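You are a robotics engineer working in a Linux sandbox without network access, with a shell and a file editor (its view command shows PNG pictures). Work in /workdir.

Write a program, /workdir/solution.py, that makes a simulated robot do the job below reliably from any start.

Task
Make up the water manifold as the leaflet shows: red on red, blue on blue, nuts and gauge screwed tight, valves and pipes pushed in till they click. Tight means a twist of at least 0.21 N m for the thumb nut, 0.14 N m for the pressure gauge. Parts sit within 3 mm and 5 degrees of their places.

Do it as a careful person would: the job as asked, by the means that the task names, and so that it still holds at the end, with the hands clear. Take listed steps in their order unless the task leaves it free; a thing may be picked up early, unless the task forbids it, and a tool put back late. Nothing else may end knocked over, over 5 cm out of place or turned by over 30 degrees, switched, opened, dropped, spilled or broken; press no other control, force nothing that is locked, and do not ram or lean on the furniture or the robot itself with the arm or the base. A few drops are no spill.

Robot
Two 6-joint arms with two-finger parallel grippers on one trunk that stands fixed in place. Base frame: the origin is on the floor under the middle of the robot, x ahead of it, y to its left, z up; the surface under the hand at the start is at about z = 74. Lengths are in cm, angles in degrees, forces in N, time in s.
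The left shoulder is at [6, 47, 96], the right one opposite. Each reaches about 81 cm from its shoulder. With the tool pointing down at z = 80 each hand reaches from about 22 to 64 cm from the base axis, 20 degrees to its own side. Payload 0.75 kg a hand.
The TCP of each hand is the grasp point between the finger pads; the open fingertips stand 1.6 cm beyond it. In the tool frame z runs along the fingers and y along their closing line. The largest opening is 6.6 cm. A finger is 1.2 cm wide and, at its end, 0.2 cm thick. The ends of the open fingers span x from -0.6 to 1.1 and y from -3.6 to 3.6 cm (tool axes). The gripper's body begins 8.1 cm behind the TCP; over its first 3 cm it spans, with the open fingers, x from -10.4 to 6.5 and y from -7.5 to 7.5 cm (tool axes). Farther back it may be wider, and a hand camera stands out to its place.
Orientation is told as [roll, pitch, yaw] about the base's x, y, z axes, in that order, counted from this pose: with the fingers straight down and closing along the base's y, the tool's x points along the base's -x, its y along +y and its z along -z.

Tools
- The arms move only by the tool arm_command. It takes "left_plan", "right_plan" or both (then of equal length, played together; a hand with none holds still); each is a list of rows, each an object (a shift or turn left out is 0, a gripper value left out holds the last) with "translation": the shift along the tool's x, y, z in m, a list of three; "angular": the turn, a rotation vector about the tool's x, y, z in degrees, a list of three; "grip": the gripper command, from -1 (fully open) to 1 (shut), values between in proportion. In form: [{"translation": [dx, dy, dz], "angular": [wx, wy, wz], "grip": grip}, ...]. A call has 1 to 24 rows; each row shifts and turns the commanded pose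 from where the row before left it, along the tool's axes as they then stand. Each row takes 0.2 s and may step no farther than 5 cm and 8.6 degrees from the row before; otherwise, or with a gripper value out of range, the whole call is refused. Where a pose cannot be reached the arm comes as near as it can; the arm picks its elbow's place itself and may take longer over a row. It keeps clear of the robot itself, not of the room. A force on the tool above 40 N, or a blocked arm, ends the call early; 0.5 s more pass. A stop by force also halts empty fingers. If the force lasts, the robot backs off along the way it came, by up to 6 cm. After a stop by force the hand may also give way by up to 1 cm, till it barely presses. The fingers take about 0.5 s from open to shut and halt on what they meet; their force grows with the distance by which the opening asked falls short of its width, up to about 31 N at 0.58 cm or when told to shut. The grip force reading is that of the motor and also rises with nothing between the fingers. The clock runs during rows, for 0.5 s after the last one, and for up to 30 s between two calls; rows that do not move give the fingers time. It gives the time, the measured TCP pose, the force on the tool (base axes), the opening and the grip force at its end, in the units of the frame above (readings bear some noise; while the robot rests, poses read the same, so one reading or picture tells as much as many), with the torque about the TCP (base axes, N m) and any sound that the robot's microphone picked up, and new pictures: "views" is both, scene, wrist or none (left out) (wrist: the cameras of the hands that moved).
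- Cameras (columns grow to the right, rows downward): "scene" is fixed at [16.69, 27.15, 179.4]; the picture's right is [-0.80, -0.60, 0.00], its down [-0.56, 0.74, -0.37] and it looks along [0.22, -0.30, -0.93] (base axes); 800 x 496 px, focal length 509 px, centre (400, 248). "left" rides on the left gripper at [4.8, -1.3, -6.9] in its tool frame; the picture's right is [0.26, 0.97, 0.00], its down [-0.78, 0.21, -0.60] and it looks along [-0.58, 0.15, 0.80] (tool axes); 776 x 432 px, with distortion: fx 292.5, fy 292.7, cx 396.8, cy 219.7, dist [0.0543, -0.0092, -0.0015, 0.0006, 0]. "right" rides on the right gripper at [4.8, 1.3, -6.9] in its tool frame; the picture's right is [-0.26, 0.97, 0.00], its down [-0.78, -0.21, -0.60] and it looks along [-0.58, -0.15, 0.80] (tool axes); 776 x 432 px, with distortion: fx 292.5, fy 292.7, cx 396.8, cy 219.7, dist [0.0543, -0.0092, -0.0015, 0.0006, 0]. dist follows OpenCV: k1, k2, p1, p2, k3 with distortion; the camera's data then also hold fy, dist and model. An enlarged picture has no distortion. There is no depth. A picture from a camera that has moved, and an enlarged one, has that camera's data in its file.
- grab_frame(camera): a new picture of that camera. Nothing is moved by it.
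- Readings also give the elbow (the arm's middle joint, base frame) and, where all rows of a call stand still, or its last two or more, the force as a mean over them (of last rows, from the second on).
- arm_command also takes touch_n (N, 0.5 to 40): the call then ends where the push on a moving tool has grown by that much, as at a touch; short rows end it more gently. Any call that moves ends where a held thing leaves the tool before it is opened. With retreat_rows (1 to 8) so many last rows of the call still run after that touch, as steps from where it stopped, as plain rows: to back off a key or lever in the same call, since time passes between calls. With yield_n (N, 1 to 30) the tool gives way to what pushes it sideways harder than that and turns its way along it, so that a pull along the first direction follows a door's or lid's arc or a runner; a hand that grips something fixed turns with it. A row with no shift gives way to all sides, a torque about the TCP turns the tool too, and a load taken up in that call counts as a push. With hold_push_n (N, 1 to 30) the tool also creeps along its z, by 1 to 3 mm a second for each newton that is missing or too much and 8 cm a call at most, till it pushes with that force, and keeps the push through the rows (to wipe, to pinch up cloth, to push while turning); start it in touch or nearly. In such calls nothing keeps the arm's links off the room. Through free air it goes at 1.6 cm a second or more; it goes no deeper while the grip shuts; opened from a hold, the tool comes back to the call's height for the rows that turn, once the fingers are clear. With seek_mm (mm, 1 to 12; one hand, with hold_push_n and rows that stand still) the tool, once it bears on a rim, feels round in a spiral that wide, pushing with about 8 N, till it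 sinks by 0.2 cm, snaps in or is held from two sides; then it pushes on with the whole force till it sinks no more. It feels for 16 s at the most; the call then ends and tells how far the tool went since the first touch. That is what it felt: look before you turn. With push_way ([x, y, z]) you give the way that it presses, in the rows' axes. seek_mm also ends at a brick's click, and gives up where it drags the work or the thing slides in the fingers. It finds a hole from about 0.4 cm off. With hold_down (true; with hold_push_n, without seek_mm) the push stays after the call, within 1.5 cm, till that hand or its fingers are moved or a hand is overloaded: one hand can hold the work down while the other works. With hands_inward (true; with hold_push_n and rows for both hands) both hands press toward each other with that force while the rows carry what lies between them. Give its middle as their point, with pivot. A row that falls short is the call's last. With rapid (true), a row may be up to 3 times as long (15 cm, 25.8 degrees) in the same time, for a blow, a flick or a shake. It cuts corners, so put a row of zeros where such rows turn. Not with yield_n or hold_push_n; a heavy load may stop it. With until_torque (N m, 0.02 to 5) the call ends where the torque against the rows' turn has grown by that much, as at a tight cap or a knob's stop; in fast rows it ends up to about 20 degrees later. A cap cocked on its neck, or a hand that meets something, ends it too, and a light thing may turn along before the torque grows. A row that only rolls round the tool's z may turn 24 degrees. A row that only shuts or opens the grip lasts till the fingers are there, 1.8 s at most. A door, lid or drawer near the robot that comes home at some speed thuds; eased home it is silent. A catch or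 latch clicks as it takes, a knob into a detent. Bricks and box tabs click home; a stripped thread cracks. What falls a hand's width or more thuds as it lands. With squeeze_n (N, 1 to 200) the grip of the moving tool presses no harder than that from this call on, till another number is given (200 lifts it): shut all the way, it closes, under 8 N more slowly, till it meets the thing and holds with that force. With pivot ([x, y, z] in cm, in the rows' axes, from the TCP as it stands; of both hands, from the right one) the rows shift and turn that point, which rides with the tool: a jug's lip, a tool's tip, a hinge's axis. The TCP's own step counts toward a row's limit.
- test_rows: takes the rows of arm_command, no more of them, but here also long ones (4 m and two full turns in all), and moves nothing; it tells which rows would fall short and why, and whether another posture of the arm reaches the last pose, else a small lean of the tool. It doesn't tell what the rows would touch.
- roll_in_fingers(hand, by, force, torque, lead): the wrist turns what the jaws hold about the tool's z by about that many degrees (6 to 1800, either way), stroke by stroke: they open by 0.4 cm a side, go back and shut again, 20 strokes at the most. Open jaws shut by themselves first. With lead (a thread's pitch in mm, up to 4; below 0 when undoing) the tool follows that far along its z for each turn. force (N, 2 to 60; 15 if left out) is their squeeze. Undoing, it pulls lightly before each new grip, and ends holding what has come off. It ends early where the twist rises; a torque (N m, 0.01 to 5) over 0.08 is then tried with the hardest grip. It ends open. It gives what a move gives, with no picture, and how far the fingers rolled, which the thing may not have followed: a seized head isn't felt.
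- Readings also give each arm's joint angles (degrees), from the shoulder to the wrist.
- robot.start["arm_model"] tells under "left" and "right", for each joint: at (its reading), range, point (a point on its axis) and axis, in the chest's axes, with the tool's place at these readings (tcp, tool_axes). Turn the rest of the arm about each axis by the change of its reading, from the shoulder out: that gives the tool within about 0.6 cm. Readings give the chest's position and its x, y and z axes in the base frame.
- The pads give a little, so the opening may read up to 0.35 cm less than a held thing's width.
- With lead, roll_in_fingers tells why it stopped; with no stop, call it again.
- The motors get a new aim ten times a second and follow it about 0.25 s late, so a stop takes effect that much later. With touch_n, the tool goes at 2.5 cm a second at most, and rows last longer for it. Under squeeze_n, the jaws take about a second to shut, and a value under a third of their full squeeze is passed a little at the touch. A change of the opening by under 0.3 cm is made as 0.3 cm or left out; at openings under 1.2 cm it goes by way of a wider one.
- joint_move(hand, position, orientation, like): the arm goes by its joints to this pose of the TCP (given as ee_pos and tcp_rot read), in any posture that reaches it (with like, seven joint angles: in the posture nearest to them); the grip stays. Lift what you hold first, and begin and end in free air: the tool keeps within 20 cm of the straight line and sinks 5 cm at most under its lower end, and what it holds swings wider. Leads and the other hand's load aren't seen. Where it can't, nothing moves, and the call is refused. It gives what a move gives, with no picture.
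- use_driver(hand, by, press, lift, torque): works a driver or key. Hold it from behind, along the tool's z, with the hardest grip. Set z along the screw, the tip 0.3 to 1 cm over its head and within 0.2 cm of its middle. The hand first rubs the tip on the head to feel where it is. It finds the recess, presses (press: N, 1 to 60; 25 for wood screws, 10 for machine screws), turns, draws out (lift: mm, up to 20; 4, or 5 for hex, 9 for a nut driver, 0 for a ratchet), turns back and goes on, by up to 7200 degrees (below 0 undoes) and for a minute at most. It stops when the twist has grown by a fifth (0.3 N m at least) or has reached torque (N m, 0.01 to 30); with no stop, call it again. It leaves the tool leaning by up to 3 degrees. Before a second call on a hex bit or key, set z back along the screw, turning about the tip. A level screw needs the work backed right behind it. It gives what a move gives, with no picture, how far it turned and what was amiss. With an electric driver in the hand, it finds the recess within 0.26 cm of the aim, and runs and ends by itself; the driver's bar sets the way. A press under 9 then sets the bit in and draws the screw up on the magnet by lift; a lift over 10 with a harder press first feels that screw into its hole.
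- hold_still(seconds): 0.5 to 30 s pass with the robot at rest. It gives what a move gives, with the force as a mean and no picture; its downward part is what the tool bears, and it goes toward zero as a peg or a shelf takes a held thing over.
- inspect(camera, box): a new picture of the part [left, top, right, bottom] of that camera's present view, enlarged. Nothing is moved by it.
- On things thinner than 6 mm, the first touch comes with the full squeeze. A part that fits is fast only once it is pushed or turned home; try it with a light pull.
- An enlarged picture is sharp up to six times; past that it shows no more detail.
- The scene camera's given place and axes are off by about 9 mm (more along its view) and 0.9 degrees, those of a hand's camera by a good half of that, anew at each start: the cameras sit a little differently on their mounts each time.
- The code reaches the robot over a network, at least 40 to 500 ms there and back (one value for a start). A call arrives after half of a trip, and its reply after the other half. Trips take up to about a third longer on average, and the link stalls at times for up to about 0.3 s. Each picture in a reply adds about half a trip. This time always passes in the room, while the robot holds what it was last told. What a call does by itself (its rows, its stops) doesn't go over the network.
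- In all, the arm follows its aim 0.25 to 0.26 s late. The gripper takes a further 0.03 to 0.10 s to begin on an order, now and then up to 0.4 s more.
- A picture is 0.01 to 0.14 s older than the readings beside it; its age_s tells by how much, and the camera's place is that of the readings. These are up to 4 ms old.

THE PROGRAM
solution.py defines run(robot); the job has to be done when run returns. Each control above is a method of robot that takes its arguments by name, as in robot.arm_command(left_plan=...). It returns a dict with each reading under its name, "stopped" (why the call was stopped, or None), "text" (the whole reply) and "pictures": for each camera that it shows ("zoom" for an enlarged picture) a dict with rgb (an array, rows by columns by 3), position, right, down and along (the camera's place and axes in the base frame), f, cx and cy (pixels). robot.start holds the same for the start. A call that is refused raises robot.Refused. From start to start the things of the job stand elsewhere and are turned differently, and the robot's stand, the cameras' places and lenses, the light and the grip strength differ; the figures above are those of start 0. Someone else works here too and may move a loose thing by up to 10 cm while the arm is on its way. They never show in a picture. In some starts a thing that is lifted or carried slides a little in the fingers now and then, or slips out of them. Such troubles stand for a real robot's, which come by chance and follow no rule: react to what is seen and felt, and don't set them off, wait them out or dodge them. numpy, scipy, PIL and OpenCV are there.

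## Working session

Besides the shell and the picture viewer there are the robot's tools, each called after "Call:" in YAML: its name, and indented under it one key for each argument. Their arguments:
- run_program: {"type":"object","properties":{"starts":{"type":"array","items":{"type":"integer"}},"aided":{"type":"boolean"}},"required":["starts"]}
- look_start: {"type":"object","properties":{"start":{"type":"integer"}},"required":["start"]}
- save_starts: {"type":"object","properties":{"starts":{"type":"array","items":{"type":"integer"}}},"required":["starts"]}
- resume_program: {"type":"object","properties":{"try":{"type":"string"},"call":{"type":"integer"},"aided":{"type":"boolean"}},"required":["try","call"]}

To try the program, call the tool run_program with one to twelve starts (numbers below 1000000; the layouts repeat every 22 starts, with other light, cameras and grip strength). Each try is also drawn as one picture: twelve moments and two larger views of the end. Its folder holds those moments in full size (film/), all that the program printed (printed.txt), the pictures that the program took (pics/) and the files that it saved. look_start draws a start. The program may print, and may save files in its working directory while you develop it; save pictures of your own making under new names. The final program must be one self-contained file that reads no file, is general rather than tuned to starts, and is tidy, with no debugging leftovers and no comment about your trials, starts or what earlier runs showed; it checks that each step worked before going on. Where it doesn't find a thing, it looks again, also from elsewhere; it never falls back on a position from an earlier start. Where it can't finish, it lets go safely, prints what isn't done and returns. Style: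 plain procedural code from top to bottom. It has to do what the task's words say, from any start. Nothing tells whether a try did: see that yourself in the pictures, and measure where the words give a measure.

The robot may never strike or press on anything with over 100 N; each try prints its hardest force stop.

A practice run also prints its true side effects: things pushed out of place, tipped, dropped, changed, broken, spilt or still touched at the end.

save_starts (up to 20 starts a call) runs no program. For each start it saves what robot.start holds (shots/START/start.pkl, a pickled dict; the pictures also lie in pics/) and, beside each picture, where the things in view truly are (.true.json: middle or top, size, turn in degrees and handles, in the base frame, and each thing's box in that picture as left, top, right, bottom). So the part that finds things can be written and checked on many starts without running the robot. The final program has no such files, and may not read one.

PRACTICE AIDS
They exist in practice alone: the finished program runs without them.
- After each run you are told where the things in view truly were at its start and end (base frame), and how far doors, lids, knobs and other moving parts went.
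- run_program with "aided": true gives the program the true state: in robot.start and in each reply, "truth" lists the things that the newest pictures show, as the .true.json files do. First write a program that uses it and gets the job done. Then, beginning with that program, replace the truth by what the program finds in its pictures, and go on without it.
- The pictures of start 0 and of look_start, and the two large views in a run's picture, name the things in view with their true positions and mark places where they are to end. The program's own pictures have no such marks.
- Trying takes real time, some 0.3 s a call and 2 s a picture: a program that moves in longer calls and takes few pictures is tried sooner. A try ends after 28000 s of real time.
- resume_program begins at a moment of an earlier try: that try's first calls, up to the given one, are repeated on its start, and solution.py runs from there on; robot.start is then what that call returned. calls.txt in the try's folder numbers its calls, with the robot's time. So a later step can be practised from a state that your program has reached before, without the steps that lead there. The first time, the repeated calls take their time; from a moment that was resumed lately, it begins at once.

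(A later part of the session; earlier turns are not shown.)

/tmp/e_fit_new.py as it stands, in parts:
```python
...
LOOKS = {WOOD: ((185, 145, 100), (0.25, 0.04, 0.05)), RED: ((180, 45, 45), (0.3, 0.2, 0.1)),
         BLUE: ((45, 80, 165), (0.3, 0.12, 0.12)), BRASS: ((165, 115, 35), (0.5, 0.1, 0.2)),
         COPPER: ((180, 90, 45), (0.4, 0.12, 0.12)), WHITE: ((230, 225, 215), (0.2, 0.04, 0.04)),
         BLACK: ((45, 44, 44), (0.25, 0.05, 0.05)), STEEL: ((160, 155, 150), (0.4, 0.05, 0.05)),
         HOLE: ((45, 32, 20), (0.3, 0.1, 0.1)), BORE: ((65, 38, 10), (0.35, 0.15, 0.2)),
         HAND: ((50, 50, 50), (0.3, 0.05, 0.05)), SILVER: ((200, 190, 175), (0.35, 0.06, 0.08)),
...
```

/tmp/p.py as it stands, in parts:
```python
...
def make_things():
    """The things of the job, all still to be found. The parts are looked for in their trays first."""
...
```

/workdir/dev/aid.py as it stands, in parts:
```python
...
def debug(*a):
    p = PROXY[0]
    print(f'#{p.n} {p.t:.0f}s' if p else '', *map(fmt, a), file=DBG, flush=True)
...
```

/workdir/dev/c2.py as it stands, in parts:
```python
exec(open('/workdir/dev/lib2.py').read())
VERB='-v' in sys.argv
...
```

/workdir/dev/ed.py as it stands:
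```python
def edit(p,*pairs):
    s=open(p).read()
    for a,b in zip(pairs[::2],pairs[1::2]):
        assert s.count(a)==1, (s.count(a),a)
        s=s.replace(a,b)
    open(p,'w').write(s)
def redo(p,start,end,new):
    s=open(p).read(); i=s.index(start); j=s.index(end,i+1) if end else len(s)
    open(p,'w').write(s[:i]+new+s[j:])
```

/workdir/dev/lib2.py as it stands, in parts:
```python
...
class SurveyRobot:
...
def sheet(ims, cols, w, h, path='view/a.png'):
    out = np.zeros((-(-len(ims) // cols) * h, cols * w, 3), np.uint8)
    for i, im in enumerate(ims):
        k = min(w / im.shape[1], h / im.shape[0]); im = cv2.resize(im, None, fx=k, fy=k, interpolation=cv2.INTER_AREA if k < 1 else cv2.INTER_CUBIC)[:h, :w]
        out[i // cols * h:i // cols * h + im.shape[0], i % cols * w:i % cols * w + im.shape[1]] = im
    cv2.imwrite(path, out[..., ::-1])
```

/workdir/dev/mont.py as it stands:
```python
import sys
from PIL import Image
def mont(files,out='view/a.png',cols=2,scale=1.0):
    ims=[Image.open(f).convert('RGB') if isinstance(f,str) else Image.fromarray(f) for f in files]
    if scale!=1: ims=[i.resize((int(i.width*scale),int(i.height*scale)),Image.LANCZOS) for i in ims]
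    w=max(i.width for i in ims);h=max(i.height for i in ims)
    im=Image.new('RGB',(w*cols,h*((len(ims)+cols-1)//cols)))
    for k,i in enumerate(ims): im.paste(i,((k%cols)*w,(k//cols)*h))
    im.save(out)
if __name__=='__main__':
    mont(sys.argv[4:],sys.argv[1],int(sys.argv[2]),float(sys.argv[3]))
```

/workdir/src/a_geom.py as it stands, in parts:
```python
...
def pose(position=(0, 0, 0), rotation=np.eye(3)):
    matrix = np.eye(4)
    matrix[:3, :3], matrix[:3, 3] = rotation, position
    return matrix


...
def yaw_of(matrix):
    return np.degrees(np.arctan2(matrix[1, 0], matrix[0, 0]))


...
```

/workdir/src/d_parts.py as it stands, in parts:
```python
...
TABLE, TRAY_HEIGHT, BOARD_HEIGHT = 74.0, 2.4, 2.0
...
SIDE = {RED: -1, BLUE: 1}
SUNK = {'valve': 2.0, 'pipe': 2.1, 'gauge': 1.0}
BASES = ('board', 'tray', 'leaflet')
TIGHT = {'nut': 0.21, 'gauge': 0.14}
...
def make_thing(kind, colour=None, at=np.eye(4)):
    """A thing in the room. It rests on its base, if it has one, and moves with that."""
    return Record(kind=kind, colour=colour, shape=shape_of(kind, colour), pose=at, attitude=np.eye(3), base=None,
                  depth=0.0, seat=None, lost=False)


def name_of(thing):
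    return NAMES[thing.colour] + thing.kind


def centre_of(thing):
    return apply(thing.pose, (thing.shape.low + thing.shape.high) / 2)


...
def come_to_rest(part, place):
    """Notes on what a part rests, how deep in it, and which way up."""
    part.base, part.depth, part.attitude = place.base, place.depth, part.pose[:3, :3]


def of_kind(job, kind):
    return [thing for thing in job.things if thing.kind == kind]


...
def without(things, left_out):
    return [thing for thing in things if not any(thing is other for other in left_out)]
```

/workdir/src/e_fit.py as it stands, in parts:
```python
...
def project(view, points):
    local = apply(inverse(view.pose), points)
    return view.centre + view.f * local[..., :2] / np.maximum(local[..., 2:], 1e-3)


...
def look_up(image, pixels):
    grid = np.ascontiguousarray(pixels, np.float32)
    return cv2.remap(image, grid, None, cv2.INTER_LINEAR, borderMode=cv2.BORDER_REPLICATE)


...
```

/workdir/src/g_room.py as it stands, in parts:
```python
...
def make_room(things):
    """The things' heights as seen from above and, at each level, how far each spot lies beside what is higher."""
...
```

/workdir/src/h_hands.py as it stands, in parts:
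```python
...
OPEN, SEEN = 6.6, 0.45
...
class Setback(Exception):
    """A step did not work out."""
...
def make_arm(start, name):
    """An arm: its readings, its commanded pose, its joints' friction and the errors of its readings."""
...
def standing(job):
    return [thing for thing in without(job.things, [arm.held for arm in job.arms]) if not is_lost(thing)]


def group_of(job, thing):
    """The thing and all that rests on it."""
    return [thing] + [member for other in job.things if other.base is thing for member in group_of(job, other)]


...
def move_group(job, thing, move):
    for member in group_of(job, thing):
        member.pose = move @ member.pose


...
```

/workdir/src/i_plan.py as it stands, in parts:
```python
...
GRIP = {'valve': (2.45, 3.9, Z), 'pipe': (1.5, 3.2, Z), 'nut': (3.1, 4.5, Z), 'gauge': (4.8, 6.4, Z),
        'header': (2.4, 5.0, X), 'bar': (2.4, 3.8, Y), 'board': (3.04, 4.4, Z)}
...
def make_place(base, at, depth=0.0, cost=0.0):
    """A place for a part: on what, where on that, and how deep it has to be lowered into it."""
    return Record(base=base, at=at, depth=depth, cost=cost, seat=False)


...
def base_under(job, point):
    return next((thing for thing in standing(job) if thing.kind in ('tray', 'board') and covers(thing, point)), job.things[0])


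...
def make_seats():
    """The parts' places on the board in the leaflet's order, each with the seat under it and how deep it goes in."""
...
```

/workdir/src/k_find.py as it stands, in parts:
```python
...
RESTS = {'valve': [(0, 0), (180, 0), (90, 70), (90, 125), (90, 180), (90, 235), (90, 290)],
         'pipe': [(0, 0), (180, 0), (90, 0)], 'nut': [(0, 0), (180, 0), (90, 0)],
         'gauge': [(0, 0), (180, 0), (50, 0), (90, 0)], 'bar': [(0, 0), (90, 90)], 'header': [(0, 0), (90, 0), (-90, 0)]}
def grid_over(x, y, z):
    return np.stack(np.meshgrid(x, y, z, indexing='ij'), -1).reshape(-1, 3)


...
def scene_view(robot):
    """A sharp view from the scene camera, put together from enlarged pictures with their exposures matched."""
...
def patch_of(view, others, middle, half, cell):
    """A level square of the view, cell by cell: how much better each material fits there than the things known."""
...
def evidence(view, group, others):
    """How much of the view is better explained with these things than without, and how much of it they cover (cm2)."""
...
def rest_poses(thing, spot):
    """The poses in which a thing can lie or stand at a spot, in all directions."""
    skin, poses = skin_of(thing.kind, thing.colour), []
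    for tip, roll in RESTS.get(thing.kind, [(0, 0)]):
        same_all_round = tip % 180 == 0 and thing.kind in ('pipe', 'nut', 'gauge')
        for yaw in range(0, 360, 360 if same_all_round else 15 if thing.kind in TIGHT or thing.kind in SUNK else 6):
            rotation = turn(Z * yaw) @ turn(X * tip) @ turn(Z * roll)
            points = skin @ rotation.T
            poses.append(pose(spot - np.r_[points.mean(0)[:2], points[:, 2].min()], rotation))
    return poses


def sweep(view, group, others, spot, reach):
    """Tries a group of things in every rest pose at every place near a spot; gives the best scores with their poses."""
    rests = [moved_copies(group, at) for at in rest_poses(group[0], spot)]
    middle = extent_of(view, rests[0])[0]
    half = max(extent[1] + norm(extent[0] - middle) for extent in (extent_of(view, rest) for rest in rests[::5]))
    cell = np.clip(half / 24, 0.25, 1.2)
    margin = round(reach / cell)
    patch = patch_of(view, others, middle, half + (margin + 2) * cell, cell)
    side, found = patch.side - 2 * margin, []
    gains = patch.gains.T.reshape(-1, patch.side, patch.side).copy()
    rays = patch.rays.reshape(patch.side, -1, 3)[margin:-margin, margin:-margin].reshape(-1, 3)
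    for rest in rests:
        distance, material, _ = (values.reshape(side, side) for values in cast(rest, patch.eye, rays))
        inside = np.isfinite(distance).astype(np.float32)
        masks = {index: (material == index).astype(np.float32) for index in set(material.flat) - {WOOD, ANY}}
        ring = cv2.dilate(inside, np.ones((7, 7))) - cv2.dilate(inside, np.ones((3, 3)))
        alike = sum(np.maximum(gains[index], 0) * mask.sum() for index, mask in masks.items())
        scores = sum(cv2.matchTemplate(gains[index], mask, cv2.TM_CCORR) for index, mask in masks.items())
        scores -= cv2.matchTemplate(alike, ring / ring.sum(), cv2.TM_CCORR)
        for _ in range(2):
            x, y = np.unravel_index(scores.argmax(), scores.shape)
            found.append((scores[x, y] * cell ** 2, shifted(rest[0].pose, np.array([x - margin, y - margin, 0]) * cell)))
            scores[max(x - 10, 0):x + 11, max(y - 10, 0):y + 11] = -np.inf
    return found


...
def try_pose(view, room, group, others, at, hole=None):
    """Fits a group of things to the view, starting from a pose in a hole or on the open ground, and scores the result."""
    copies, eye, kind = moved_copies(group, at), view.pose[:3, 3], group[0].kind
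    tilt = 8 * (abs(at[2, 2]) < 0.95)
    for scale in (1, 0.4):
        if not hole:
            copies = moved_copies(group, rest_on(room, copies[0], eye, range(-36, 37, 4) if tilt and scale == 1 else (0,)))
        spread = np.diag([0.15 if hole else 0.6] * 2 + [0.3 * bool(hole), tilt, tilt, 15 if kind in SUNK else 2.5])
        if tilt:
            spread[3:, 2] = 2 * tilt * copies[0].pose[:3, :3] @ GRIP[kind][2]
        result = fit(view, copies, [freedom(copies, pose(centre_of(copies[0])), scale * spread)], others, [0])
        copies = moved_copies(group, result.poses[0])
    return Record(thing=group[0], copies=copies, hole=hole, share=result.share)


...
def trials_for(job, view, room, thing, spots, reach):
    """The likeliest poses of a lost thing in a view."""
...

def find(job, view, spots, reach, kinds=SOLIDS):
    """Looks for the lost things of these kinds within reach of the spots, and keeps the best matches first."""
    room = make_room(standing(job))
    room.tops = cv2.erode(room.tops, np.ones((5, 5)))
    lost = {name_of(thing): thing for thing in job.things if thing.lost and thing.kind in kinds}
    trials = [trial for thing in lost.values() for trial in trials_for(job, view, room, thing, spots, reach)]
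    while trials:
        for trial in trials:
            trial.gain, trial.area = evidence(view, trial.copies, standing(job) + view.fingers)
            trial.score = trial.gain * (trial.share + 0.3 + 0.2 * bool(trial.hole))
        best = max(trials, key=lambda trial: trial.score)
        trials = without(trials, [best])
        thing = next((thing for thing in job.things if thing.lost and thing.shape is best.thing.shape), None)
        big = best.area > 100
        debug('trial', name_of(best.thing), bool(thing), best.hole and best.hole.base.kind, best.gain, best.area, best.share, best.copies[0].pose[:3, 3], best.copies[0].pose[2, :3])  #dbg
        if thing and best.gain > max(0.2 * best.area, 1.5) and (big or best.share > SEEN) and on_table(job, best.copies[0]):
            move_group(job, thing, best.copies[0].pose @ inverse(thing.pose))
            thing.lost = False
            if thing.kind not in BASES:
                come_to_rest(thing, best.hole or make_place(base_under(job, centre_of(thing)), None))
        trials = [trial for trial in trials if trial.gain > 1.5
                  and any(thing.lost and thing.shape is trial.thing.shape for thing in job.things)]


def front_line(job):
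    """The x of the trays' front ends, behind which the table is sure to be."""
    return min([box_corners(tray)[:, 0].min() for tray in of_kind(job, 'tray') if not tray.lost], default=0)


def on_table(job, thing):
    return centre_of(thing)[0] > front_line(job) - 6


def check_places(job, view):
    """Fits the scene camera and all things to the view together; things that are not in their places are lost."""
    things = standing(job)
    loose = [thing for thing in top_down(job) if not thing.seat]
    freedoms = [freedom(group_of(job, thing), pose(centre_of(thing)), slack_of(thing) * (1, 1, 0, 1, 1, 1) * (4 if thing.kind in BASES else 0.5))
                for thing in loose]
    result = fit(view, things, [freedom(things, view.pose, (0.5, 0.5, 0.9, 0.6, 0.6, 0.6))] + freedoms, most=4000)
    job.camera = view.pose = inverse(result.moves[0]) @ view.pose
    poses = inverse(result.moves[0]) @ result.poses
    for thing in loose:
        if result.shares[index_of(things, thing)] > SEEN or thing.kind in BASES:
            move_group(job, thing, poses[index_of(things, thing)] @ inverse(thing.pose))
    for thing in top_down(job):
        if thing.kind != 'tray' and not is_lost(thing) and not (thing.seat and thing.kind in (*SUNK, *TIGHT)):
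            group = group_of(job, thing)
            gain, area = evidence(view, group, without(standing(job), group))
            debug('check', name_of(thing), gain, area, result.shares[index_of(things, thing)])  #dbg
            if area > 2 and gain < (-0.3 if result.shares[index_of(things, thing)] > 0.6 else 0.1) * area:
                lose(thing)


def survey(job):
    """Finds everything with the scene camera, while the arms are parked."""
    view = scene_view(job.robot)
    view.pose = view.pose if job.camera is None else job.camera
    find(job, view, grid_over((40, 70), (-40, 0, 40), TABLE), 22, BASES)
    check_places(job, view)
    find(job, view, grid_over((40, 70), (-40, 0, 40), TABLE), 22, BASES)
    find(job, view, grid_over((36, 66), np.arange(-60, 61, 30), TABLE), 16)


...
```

View /workdir/view/a.png

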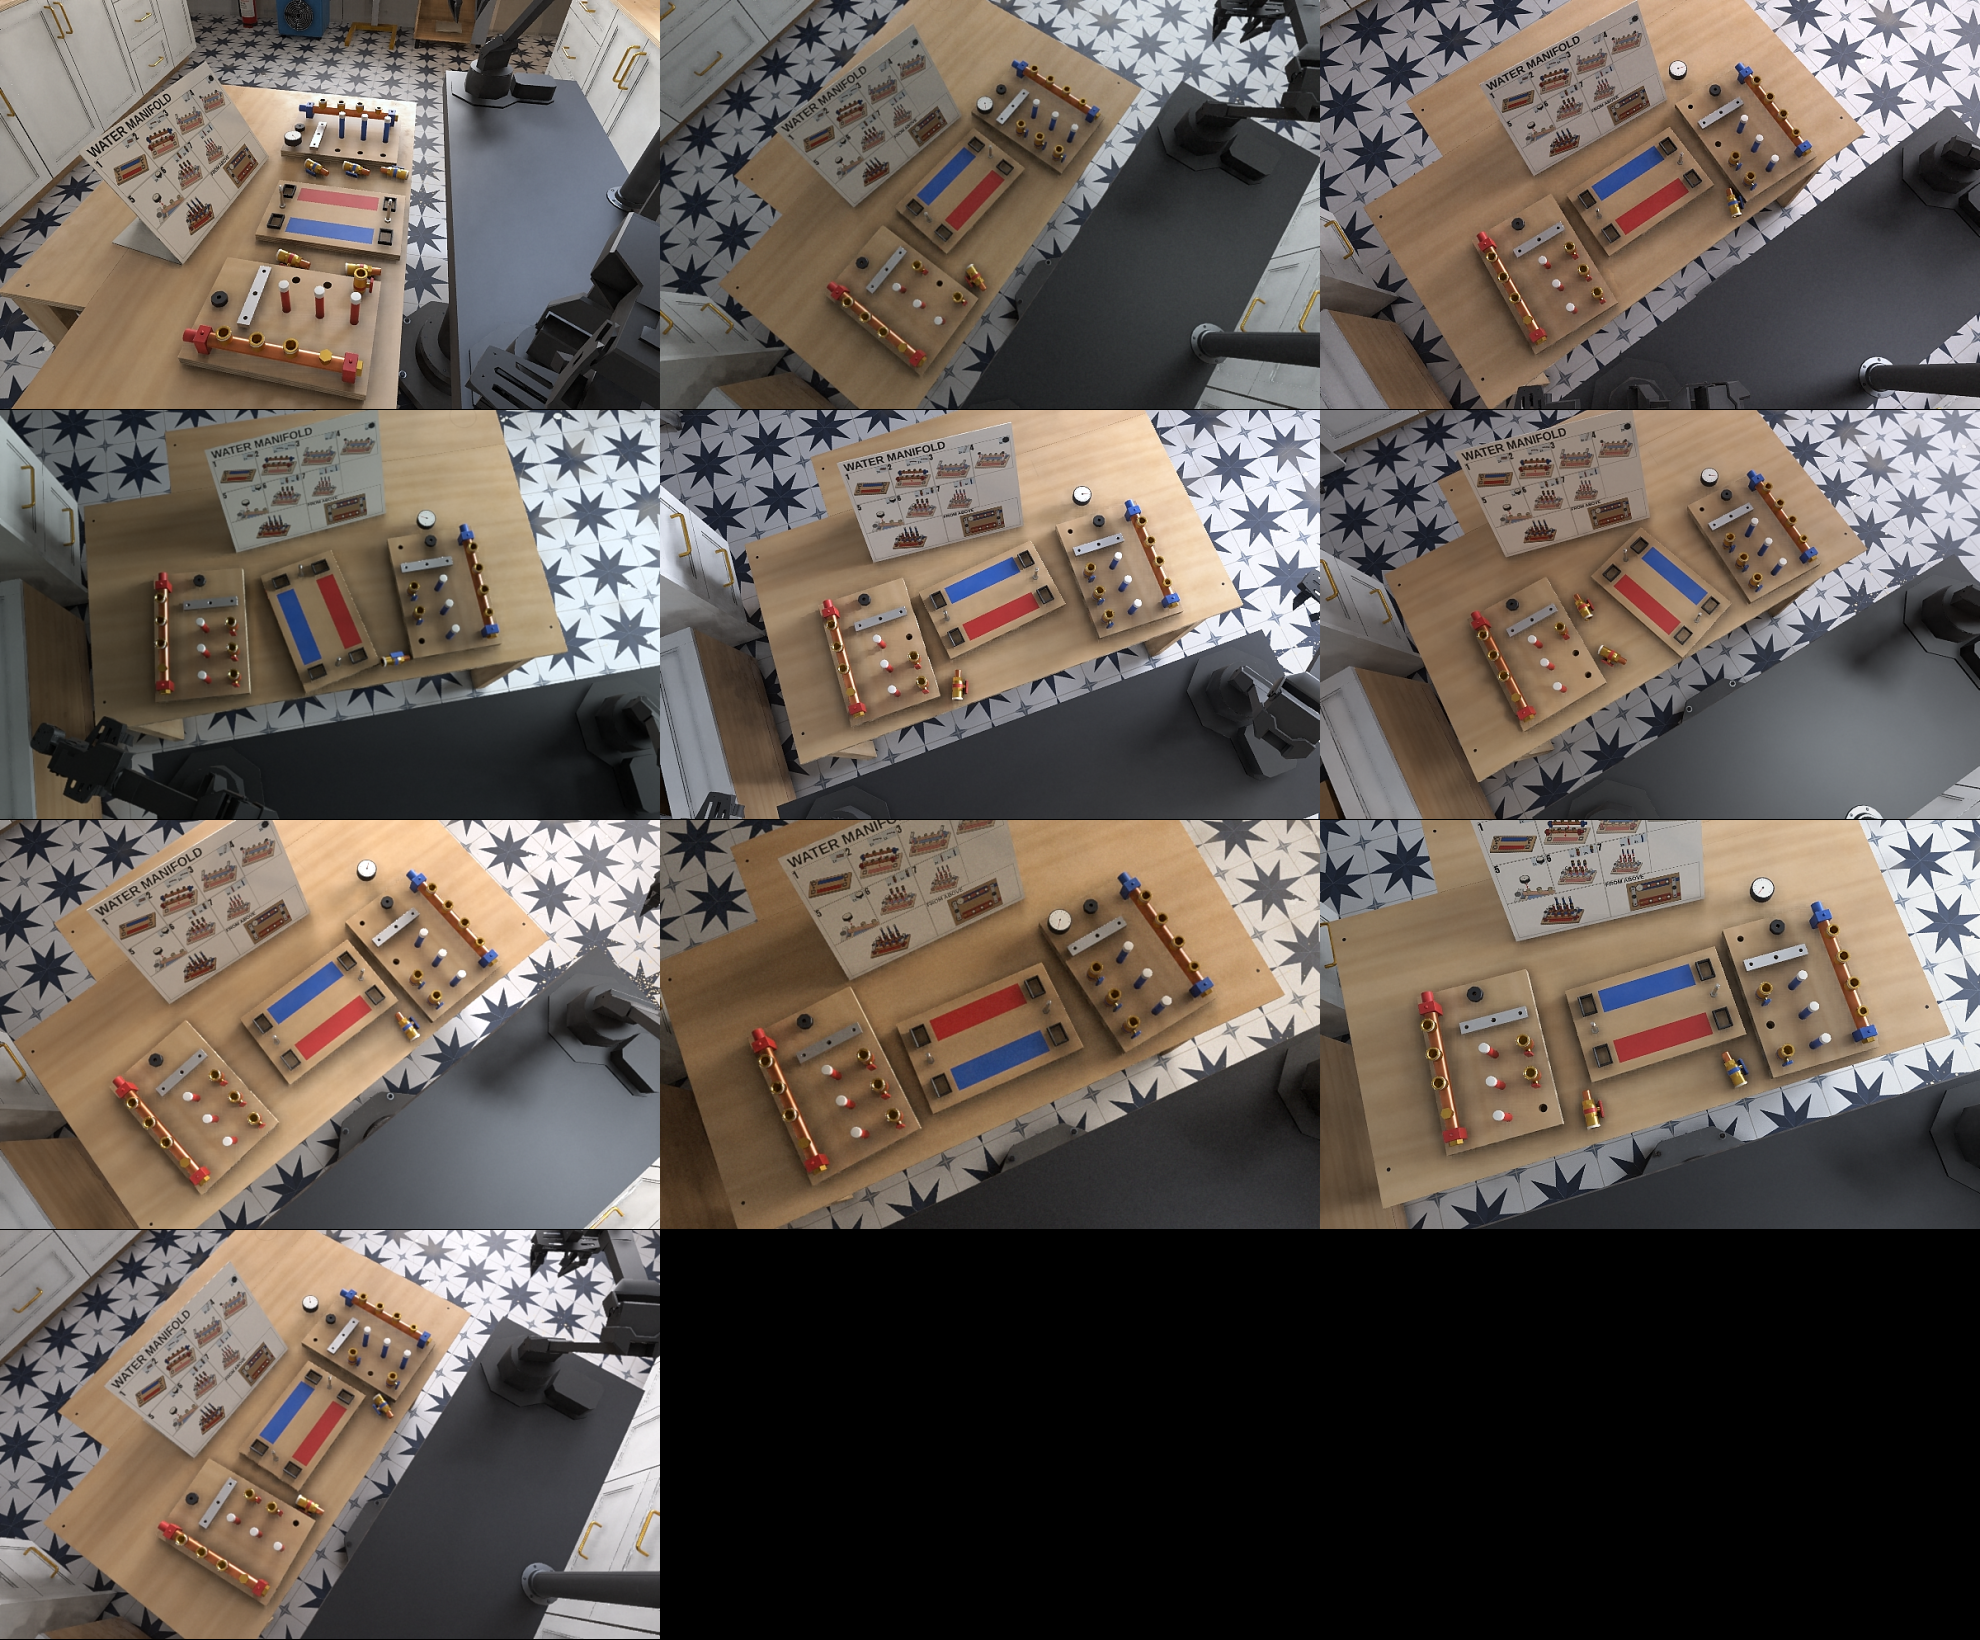

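```bash
cd /workdir && python3 - <<'E'
import sys; sys.path.insert(0,'dev')
from ed import *
p='src/k_find.py'
edit(p,"""        for yaw in range(0, 360, 360 if same_all_round else 15 if thing.kind in TIGHT or thing.kind in SUNK else 6):
""","""        yaws = range(0, 360, 360 if same_all_round else 15 if thing.kind in TIGHT or thing.kind in SUNK else 6)
        for yaw in range(-30, 31, 5) if thing.kind == 'leaflet' else yaws:
""","""        if not hole:
            copies""","""        if not hole and kind not in BASES:
            copies""",
"for rest in rests[::5]))","for rest in rests))",
"""    find(job, view, grid_over((40, 70), (-40, 0, 40), TABLE), 22, BASES)
    check_places(job, view)
    find(job, view, grid_over((40, 70), (-40, 0, 40), TABLE), 22, BASES)
""","""    find(job, view, grid_over(48, (-36, 0, 36), TABLE), 20, ('board', 'tray'))
    find(job, view, grid_over(80, 0, TABLE), 24, ('leaflet',))
    check_places(job, view)
    find(job, view, grid_over(48, (-36, 0, 36), TABLE), 20, ('board', 'tray'))
""")
E
time python3 dev/c2.py -v 23 2>&1 | cut -c1-170
```

```text
 trial board True None 287.07 235.30 0.84 [42.66 10.03 74.  ] [0. 0. 1.]
 trial red tray True None 78.87 247.10 0.42 [46.34 48.08 74.  ] [0. 0. 1.]
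 trial leaflet True None 1971.65 3085.92 0.30 [ 97.07 -25.84  74.  ] [0. 0. 1.]
 check board 265.53 228.85 0.98
 check leaflet 2039.77 3101.76 0.29
 check red header 94.30 106.84 0.88
 check bar 11.79 39.96 0.58
 check nut 5.56 9.96 0.95
 check red valve 11.22 16.07 0.82
 check red pipe 10.37 10.87 0.98
 check red valve -32.31 18.06 0.06
 check red pipe 9.96 11.00 0.95
 check red valve -22.43 18.25 0.14
 check red pipe 10.12 11.40 0.98
 trial red valve True None 11.80 22.01 0.75 [45.41 26.06 75.41] [ 0.96  0.28 -0.02]
 trial red valve True None 6.92 28.89 0.66 [36.28 -7.84 75.38] [-0.95  0.31 -0.01]
Traceback (most recent call last):
  File "/workdir/dev/c2.py", line 20, in <module>
    print(s,'%.0fs'%(time.time()-t0),'lost',[name_of(t) for t in job.things if t.lost],*compare(job,job.robot.start['truth']))
                                                                                        ~~~~~~~^^^^^^^^^^^^^^^^^^^^^^^^^^^^^^
  File "/workdir/dev/c2.py", line 13, in compare
    A,B=np.array(A),np.array(B); M,_=cv2.estimateAffinePartial2D(A[:,:2],B[:,:2],method=cv2.LMEDS); k=norm(M[:,0]); R=M[:,:2]/k
                                     ~~~~~~~~~~~~~~~~~~~~~~~~~~~^^^^^^^^^^^^^^^^^^^^^^^^^^^^^^^^^^
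cv2.error: OpenCV(4.12.0) /io/opencv/modules/calib3d/src/ptsetreg.cpp:1108: error: (-215:Assertion failed) count >= 0 && to.checkVector(2) == count in function 'estimateA

real	0m25.242s
user	0m28.652s
sys	0m0.441s
```

```bash
cd /workdir && cat > /tmp/v.py <<'E'
exec(open('/workdir/dev/lib2.py').read())
r=SurveyRobot(23); job=Record(robot=r,arms=[make_arm(r.start,n) for n in('left','right')],things=make_things(),random=np.random.default_rng(0),doubt=0,seats=make_seats(),camera=None,heard='')
print([(t['name'],t['centre'],t['yaw']) for t in r.start['truth'] if 'header' in t['name']], r.start['truth'][0].keys())
v=scene_view(r)
tray=of_kind(job,'tray')[1]; g=group_of(job,tray)
f=[p for spot in grid_over(48,(-36,0,36),TABLE) for p in sweep(v,g,standing(job),spot,20)]
f.sort(key=lambda p:-p[0])
for s,a in f[:8]: print(round(s,1),a[:3,3],yaw_of(a))
p=patch_of(v,standing(job),np.array([60,0,74.]),60,.2)
gg=p.gains.reshape(p.side,p.side,-1)
best=gg.argmax(-1); col=np.array([LOOKS[m][0] for m in sorted(LOOKS)],np.uint8)[best]; col[gg.max(-1)<=0.05]=(0,120,0)
im=look_up(v.rgb,project(v,np.array([60,0,74.])+grid_over(np.arange(-300,301)*.2,np.arange(-300,301)*.2,0)).reshape(601,601,2))
sheet([im[::-1,::-1],col[::-1,::-1]],2,900,900)
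E
python3 /tmp/v.py
```

```text
[('hot header', [47.8, 46.5, 79.4], -1.0), ('cold header', [47.2, -34.0, 79.4], 0.0)] dict_keys(['name', 'centre', 'size', 'yaw', 'tilt', 'foot_top_z'])
-89.7 [ 45.31 -32.46  74.  ] 180.0
-91.0 [22.71 63.   74.  ] -144.00000000000003
-98.2 [23.53 63.57 74.  ] -149.99999999999997
-99.4 [21.95 62.35 74.  ] -138.00000000000003
-100.1 [24.4  64.05 74.  ] -156.00000000000003
-110.1 [ 45.52 -32.55  74.  ] -174.00000000000003
-110.8 [27.43 64.72 74.  ] -167.99999999999997
-112.5 [ 45.11 -32.49  74.  ] 174.0
```

View /workdir/view/a.png

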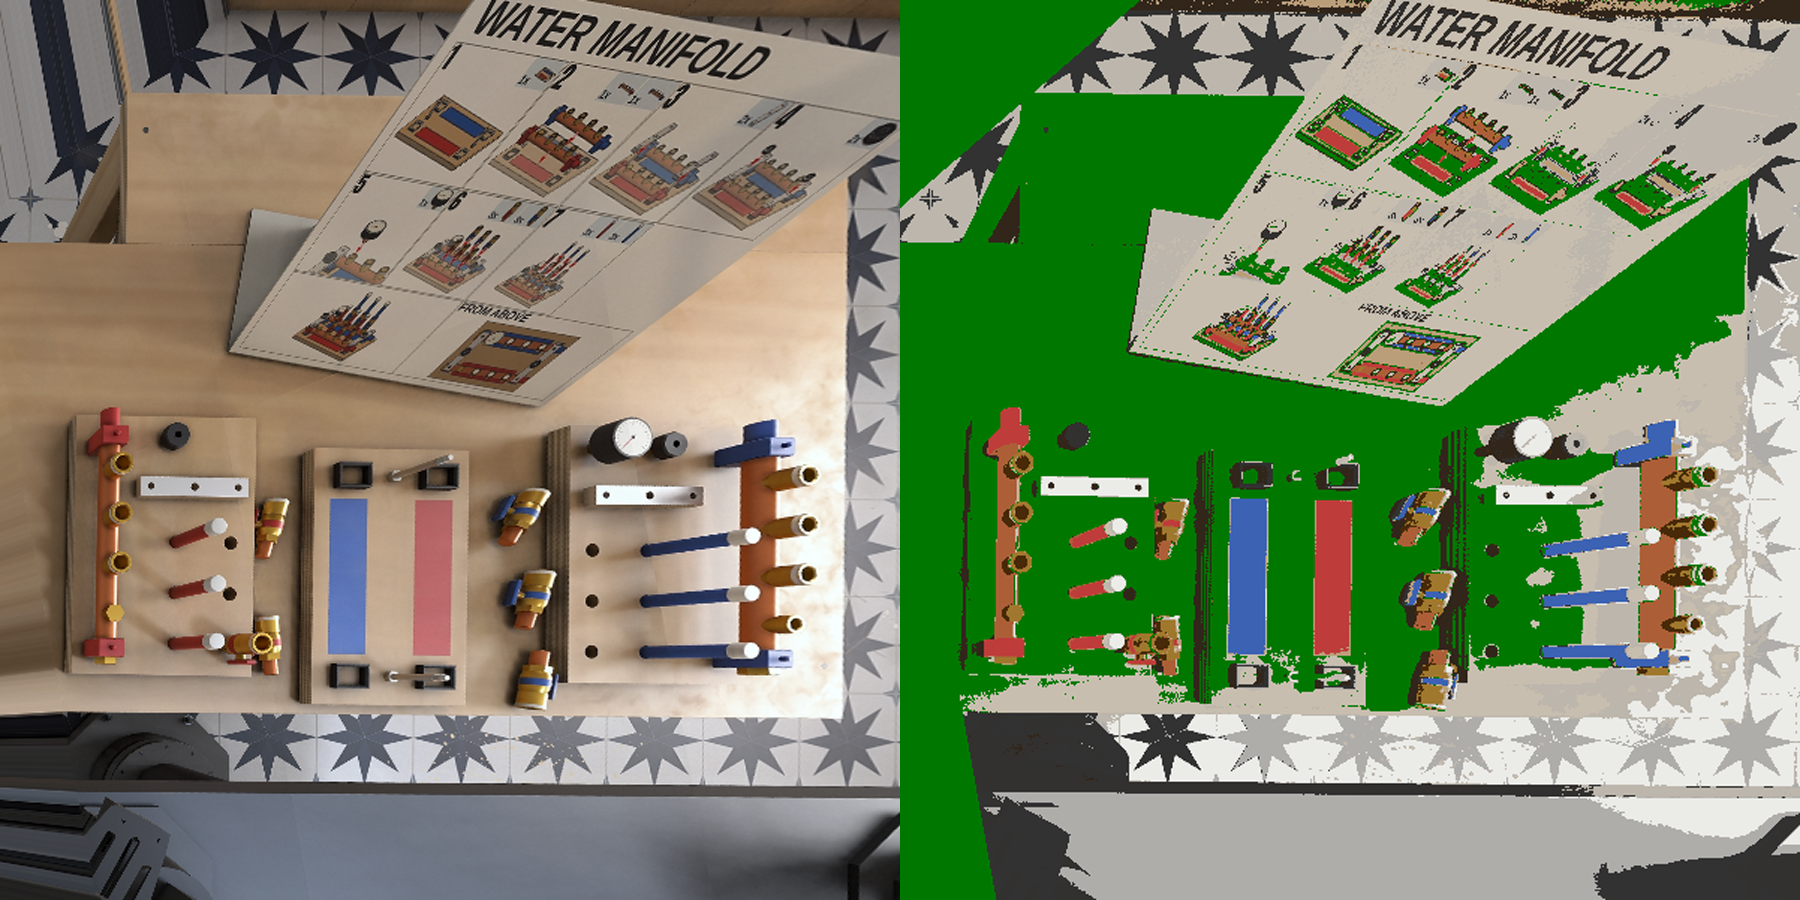

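```bash
cd /workdir && python3 - <<'E'
import sys; sys.path.insert(0,'dev')
from ed import *
p='src/k_find.py'
edit(p,"""    gains = patch.gains.T.reshape(-1, patch.side, patch.side).copy()
""","""    gains = np.ascontiguousarray(np.maximum(patch.gains, -0.5).T.reshape(-1, patch.side, patch.side))
""","""    find(job, view, grid_over(80, 0, TABLE), 24, ('leaflet',))
""","""    between = np.mean([centre_of(tray) for tray in of_kind(job, 'tray')], 0)
    find(job, view, grid_over(between[0] + 30, between[1], TABLE), 14, ('leaflet',))
""")
edit('dev/c2.py',"cv2.estimateAffinePartial2D(A[:,:2],B[:,:2],","cv2.estimateAffinePartial2D(A[:,:2].copy(),B[:,:2].copy(),")
E
time python3 dev/c2.py -v 23 2>&1 | cut -c1-220
```

```text
 trial board True None 287.07 235.30 0.84 [42.66 10.03 74.  ] [0. 0. 1.]
 trial red tray True None 78.87 247.10 0.42 [46.34 48.08 74.  ] [0. 0. 1.]
 trial blue tray True None 52.95 445.24 0.40 [ 44.92 -32.77  74.  ] [0. 0. 1.]
 trial leaflet True None -317.94 1641.60 0.12 [58.37 18.58 74.  ] [0. 0. 1.]
 check board 264.34 229.90 0.98
 check red header 94.26 106.85 0.89
 check bar 11.69 39.96 0.58
 check nut 5.55 9.96 0.95
 check red valve 11.17 16.09 0.82
 check red pipe 10.37 10.87 0.98
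 check red valve -32.23 18.01 0.05
 check red pipe 9.95 11.00 0.95
 check red valve -22.44 18.25 0.16
 check red pipe 10.13 11.40 0.98
 trial blue tray True None 55.53 447.07 0.42 [ 44.88 -32.44  74.  ] [0. 0. 1.]
 trial leaflet True None 894.98 1427.04 0.11 [  9.56 -22.66  74.  ] [0. 0. 1.]
 trial leaflet True None 888.19 1438.56 0.11 [  9.48 -22.4   74.  ] [0. 0. 1.]
 trial leaflet True None 845.33 1355.04 0.11 [  9.94 -21.49  74.  ] [0. 0. 1.]
 trial leaflet True None 796.75 1203.84 0.10 [ 11.1  -24.99  74.  ] [0. 0. 1.]
 trial leaflet True None 612.70 1487.52 0.10 [ 10.03 -10.08  74.  ] [0. 0. 1.]
 trial leaflet True None 623.16 1483.20 0.09 [10.08 -9.95 74.  ] [0. 0. 1.]
 trial blue tray True None 55.56 447.07 0.42 [ 44.88 -32.44  74.  ] [0. 0. 1.]
 trial red valve True None 8.93 22.44 0.67 [45.26 26.66 75.82] [-0.83  0.56 -0.02]
 trial red valve True None 8.26 28.47 0.67 [36.2  -7.75 75.46] [-0.94  0.34 -0.02]
 trial blue tray True None 5.35 12.22 0.27 [74.64 80.81 74.  ] [0. 0. 1.]
 trial blue tray True None 2.27 13.53 0.21 [71.46 78.28 74.  ] [0. 0. 1.]
23 34s lost ['leaflet', 'blue tray'] shift [  0.29 -18.01] scale 0.993 yaw 0.7 med 0.50 [('red header', [-0.6, -80.4, 0.0]), ('bar', [-0.5, -57.4, 0.0]), ('red valve', [0.3, 0.4, -0.4]), ('red valve', [0.3, -5.4, -3.1]),
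real	0m35.073s
user	0m43.491s
sys	0m0.892s
```

View /workdir/view/a.png

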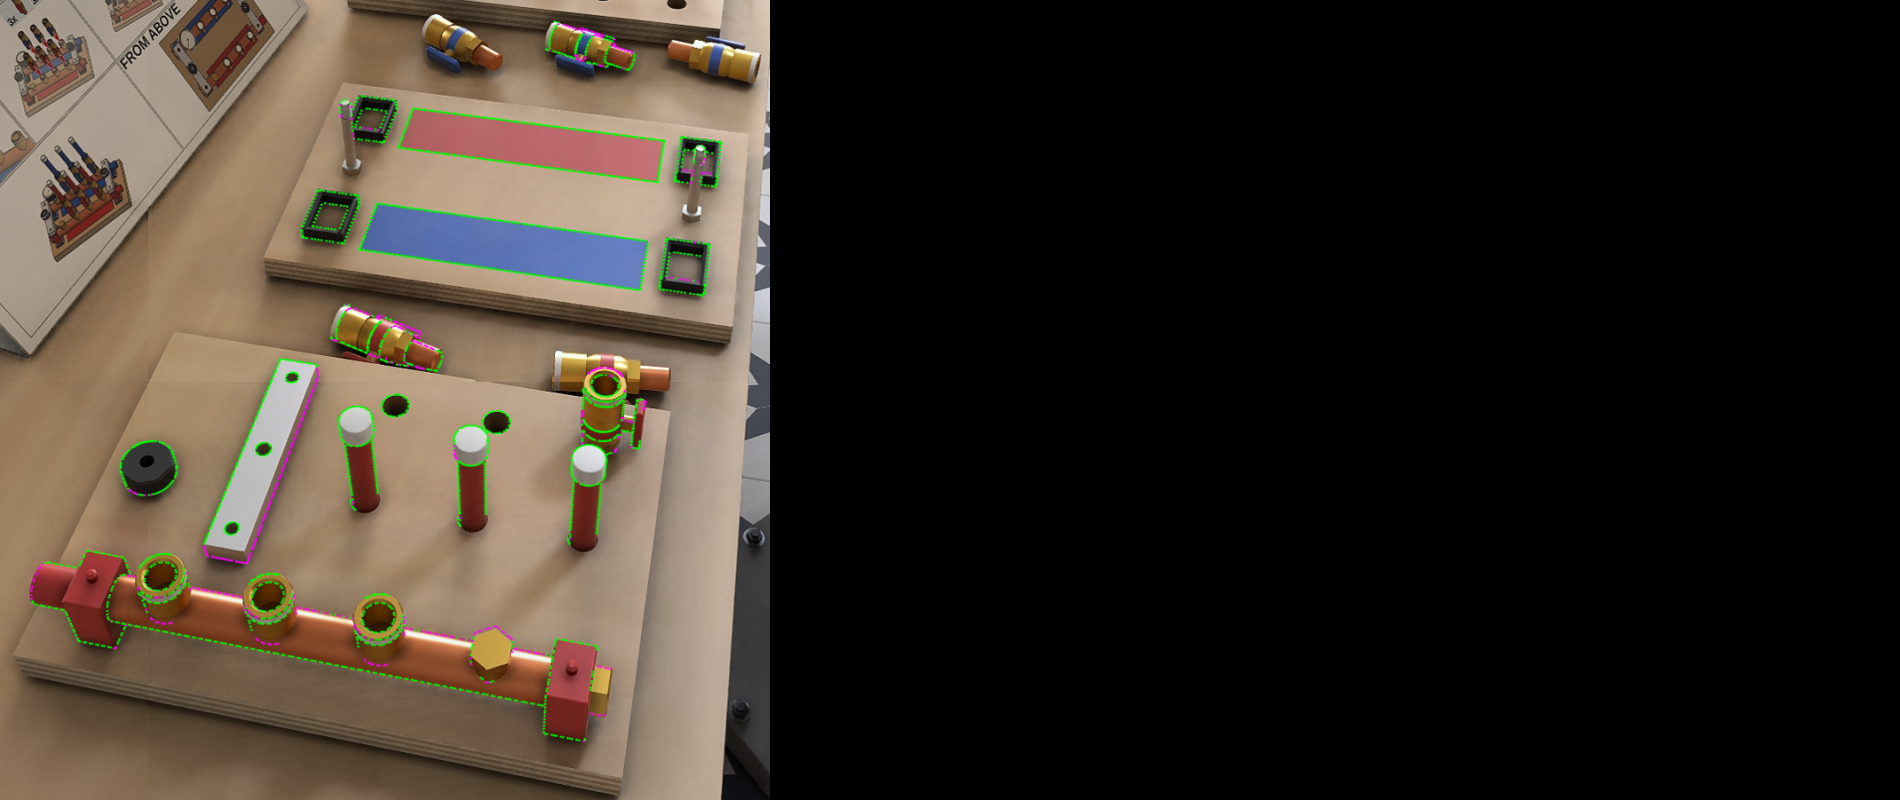

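```bash
cd /workdir && python3 - <<'E'
import sys; sys.path.insert(0,'dev')
from ed import *
p='src/k_find.py'
redo(p,"def find(job","def front_line",'''def convincing(job, view, trial):
    """Whether a trial explains enough of the view, better than the same part in the other colour, and lies on the table."""
    found = trial.copies[0]
    if centre_of(found)[0] < front_line(job) - 6:
        return False
    if found.kind in BASES:
        return trial.gain > 30
    twins = [make_thing(found.kind, colour, found.pose) for colour in SIDE if found.colour not in (None, colour)]
    rivals = [evidence(view, [twin], standing(job) + view.fingers)[0] for twin in twins]
    return trial.share > SEEN and trial.gain > max([0.2 * trial.area, 1.5] + rivals)


def find(job, view, spots, reach, kinds=GRIP):
    """Looks for the lost things of these kinds within reach of the spots, and keeps the best matches first."""
    room = make_room(standing(job))
    room.tops = cv2.erode(room.tops, np.ones((5, 5)))
    lost = {name_of(thing): thing for thing in job.things if thing.lost and thing.kind in kinds}
    trials = [trial for thing in lost.values() for trial in trials_for(job, view, room, thing, spots, reach)]
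    while trials:
        for trial in trials:
            trial.gain, trial.area = evidence(view, trial.copies, standing(job) + view.fingers)
        best = max(trials, key=lambda trial: trial.gain * (trial.share + 0.3 + 0.2 * bool(trial.hole)))
        thing = next(thing for thing in job.things if thing.lost and thing.shape is best.thing.shape)
        debug('trial', name_of(thing), convincing(job, view, best), best.hole and best.hole.base.kind, best.gain, best.area, best.share, best.copies[0].pose[:3, 3], best.copies[0].pose[2, :3])  #dbg
        if convincing(job, view, best):
            move_group(job, thing, best.copies[0].pose @ inverse(thing.pose))
            thing.lost = False
            if thing.kind not in BASES:
                come_to_rest(thing, best.hole or make_place(base_under(job, centre_of(thing)), None))
        trials = [trial for trial in without(trials, [best]) if trial.gain > 1.5
                  and any(thing.lost and thing.shape is trial.thing.shape for thing in job.things)]


''')
redo(p,"def on_table","def check_places","")
edit(p,"""    between = np.mean([centre_of(tray) for tray in of_kind(job, 'tray')], 0)
""","""    if any(tray.lost for tray in of_kind(job, 'tray')):
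        raise Setback('the trays are not seen')
    between = np.mean([centre_of(tray) for tray in of_kind(job, 'tray')], 0)
""","""    find(job, view, grid_over(48, (-36, 0, 36), TABLE), 20, ('board', 'tray'))
    find(job, view, grid_over((36""","""    find(job, view, grid_over(48, (-36, 0, 36), TABLE), 20, ('board',))
    find(job, view, grid_over((36""","kinds=GRIP","kinds=RESTS")
E
time python3 dev/c2.py -v 23 2>&1 | cut -c1-320
```

```text
 trial board True None 287.07 235.30 0.84 [42.66 10.03 74.  ] [0. 0. 1.]
 trial red tray True None 78.87 247.10 0.42 [46.34 48.08 74.  ] [0. 0. 1.]
 trial blue tray True None 52.95 445.24 0.40 [ 44.92 -32.77  74.  ] [0. 0. 1.]
 trial leaflet True None 581.36 2108.16 0.58 [69.33  8.29 74.  ] [0. 0. 1.]
 check board 274.85 228.58 0.99
 check leaflet 637.46 2113.92 0.58
 check red header 93.61 107.24 0.90
 check bar 11.86 39.95 0.58
 check nut 5.51 9.96 0.95
 check red valve 11.12 16.00 0.84
 check red pipe 10.39 10.86 0.99
 check red valve -31.78 17.86 0.05
 check red pipe 9.93 11.08 0.93
 check red valve -22.57 18.33 0.15
 check red pipe 10.16 11.37 0.99
 check blue header 82.17 195.73 0.62
 check bar 3.27 45.11 0.51
 check nut -0.37 13.12 1.00
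 check blue valve -47.58 28.73 0.10
 check blue pipe 20.52 19.94 0.94
 check blue valve -47.96 28.33 0.06
 check blue pipe 22.21 22.68 0.89
 check blue valve -50.94 29.79 0.05
 check blue pipe 21.93 23.26 0.92
 check gauge 22.11 33.25 0.94
 trial blue valve True None 17.68 32.62 0.75 [36.18 -7.89 75.44] [ 0.99  0.11 -0.03]
 trial bar False None 34.58 62.53 0.20 [ 47.98 -29.06  77.65] [ 1.   -0.02  0.  ]
 trial bar False None 31.39 56.72 0.24 [ 39.64 -30.39  77.64] [1.   0.   0.01]
 trial bar False None 34.92 62.35 0.17 [ 47.75 -30.17  77.69] [1.   0.02 0.01]
 trial blue valve True None 15.89 30.69 0.72 [47.22 -5.83 75.38] [ 0.97  0.24 -0.02]
 trial blue valve True None 14.58 29.60 0.79 [ 33.17 -10.36  75.24] [ 0.99  0.15 -0.  ]
 trial red valve True None 12.02 21.29 0.76 [45.2  26.46 75.89] [ 0.8   0.59 -0.03]
 trial bar False None 32.15 53.79 0.08 [ 39.61 -29.5   77.99] [ 1.   -0.03  0.02]
 trial bar False None 32.48 56.62 0.00 [ 39.66 -29.18  77.67] [ 1.   -0.   -0.03]
 trial bar False None 31.35 56.06 0.00 [ 39.6  -29.18  77.66] [ 1.   -0.   -0.02]
23 36s lost ['red valve', 'bar'] shift [ 1.15 -5.35] scale 1.001 yaw 0.5 med 0.06 [('bar', [-0.5, -57.4, -0.0]), ('red valve', [0.3, -5.4, -3.1])]
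real	0m37.172s
user	0m48.630s
sys	0m0.924s
```

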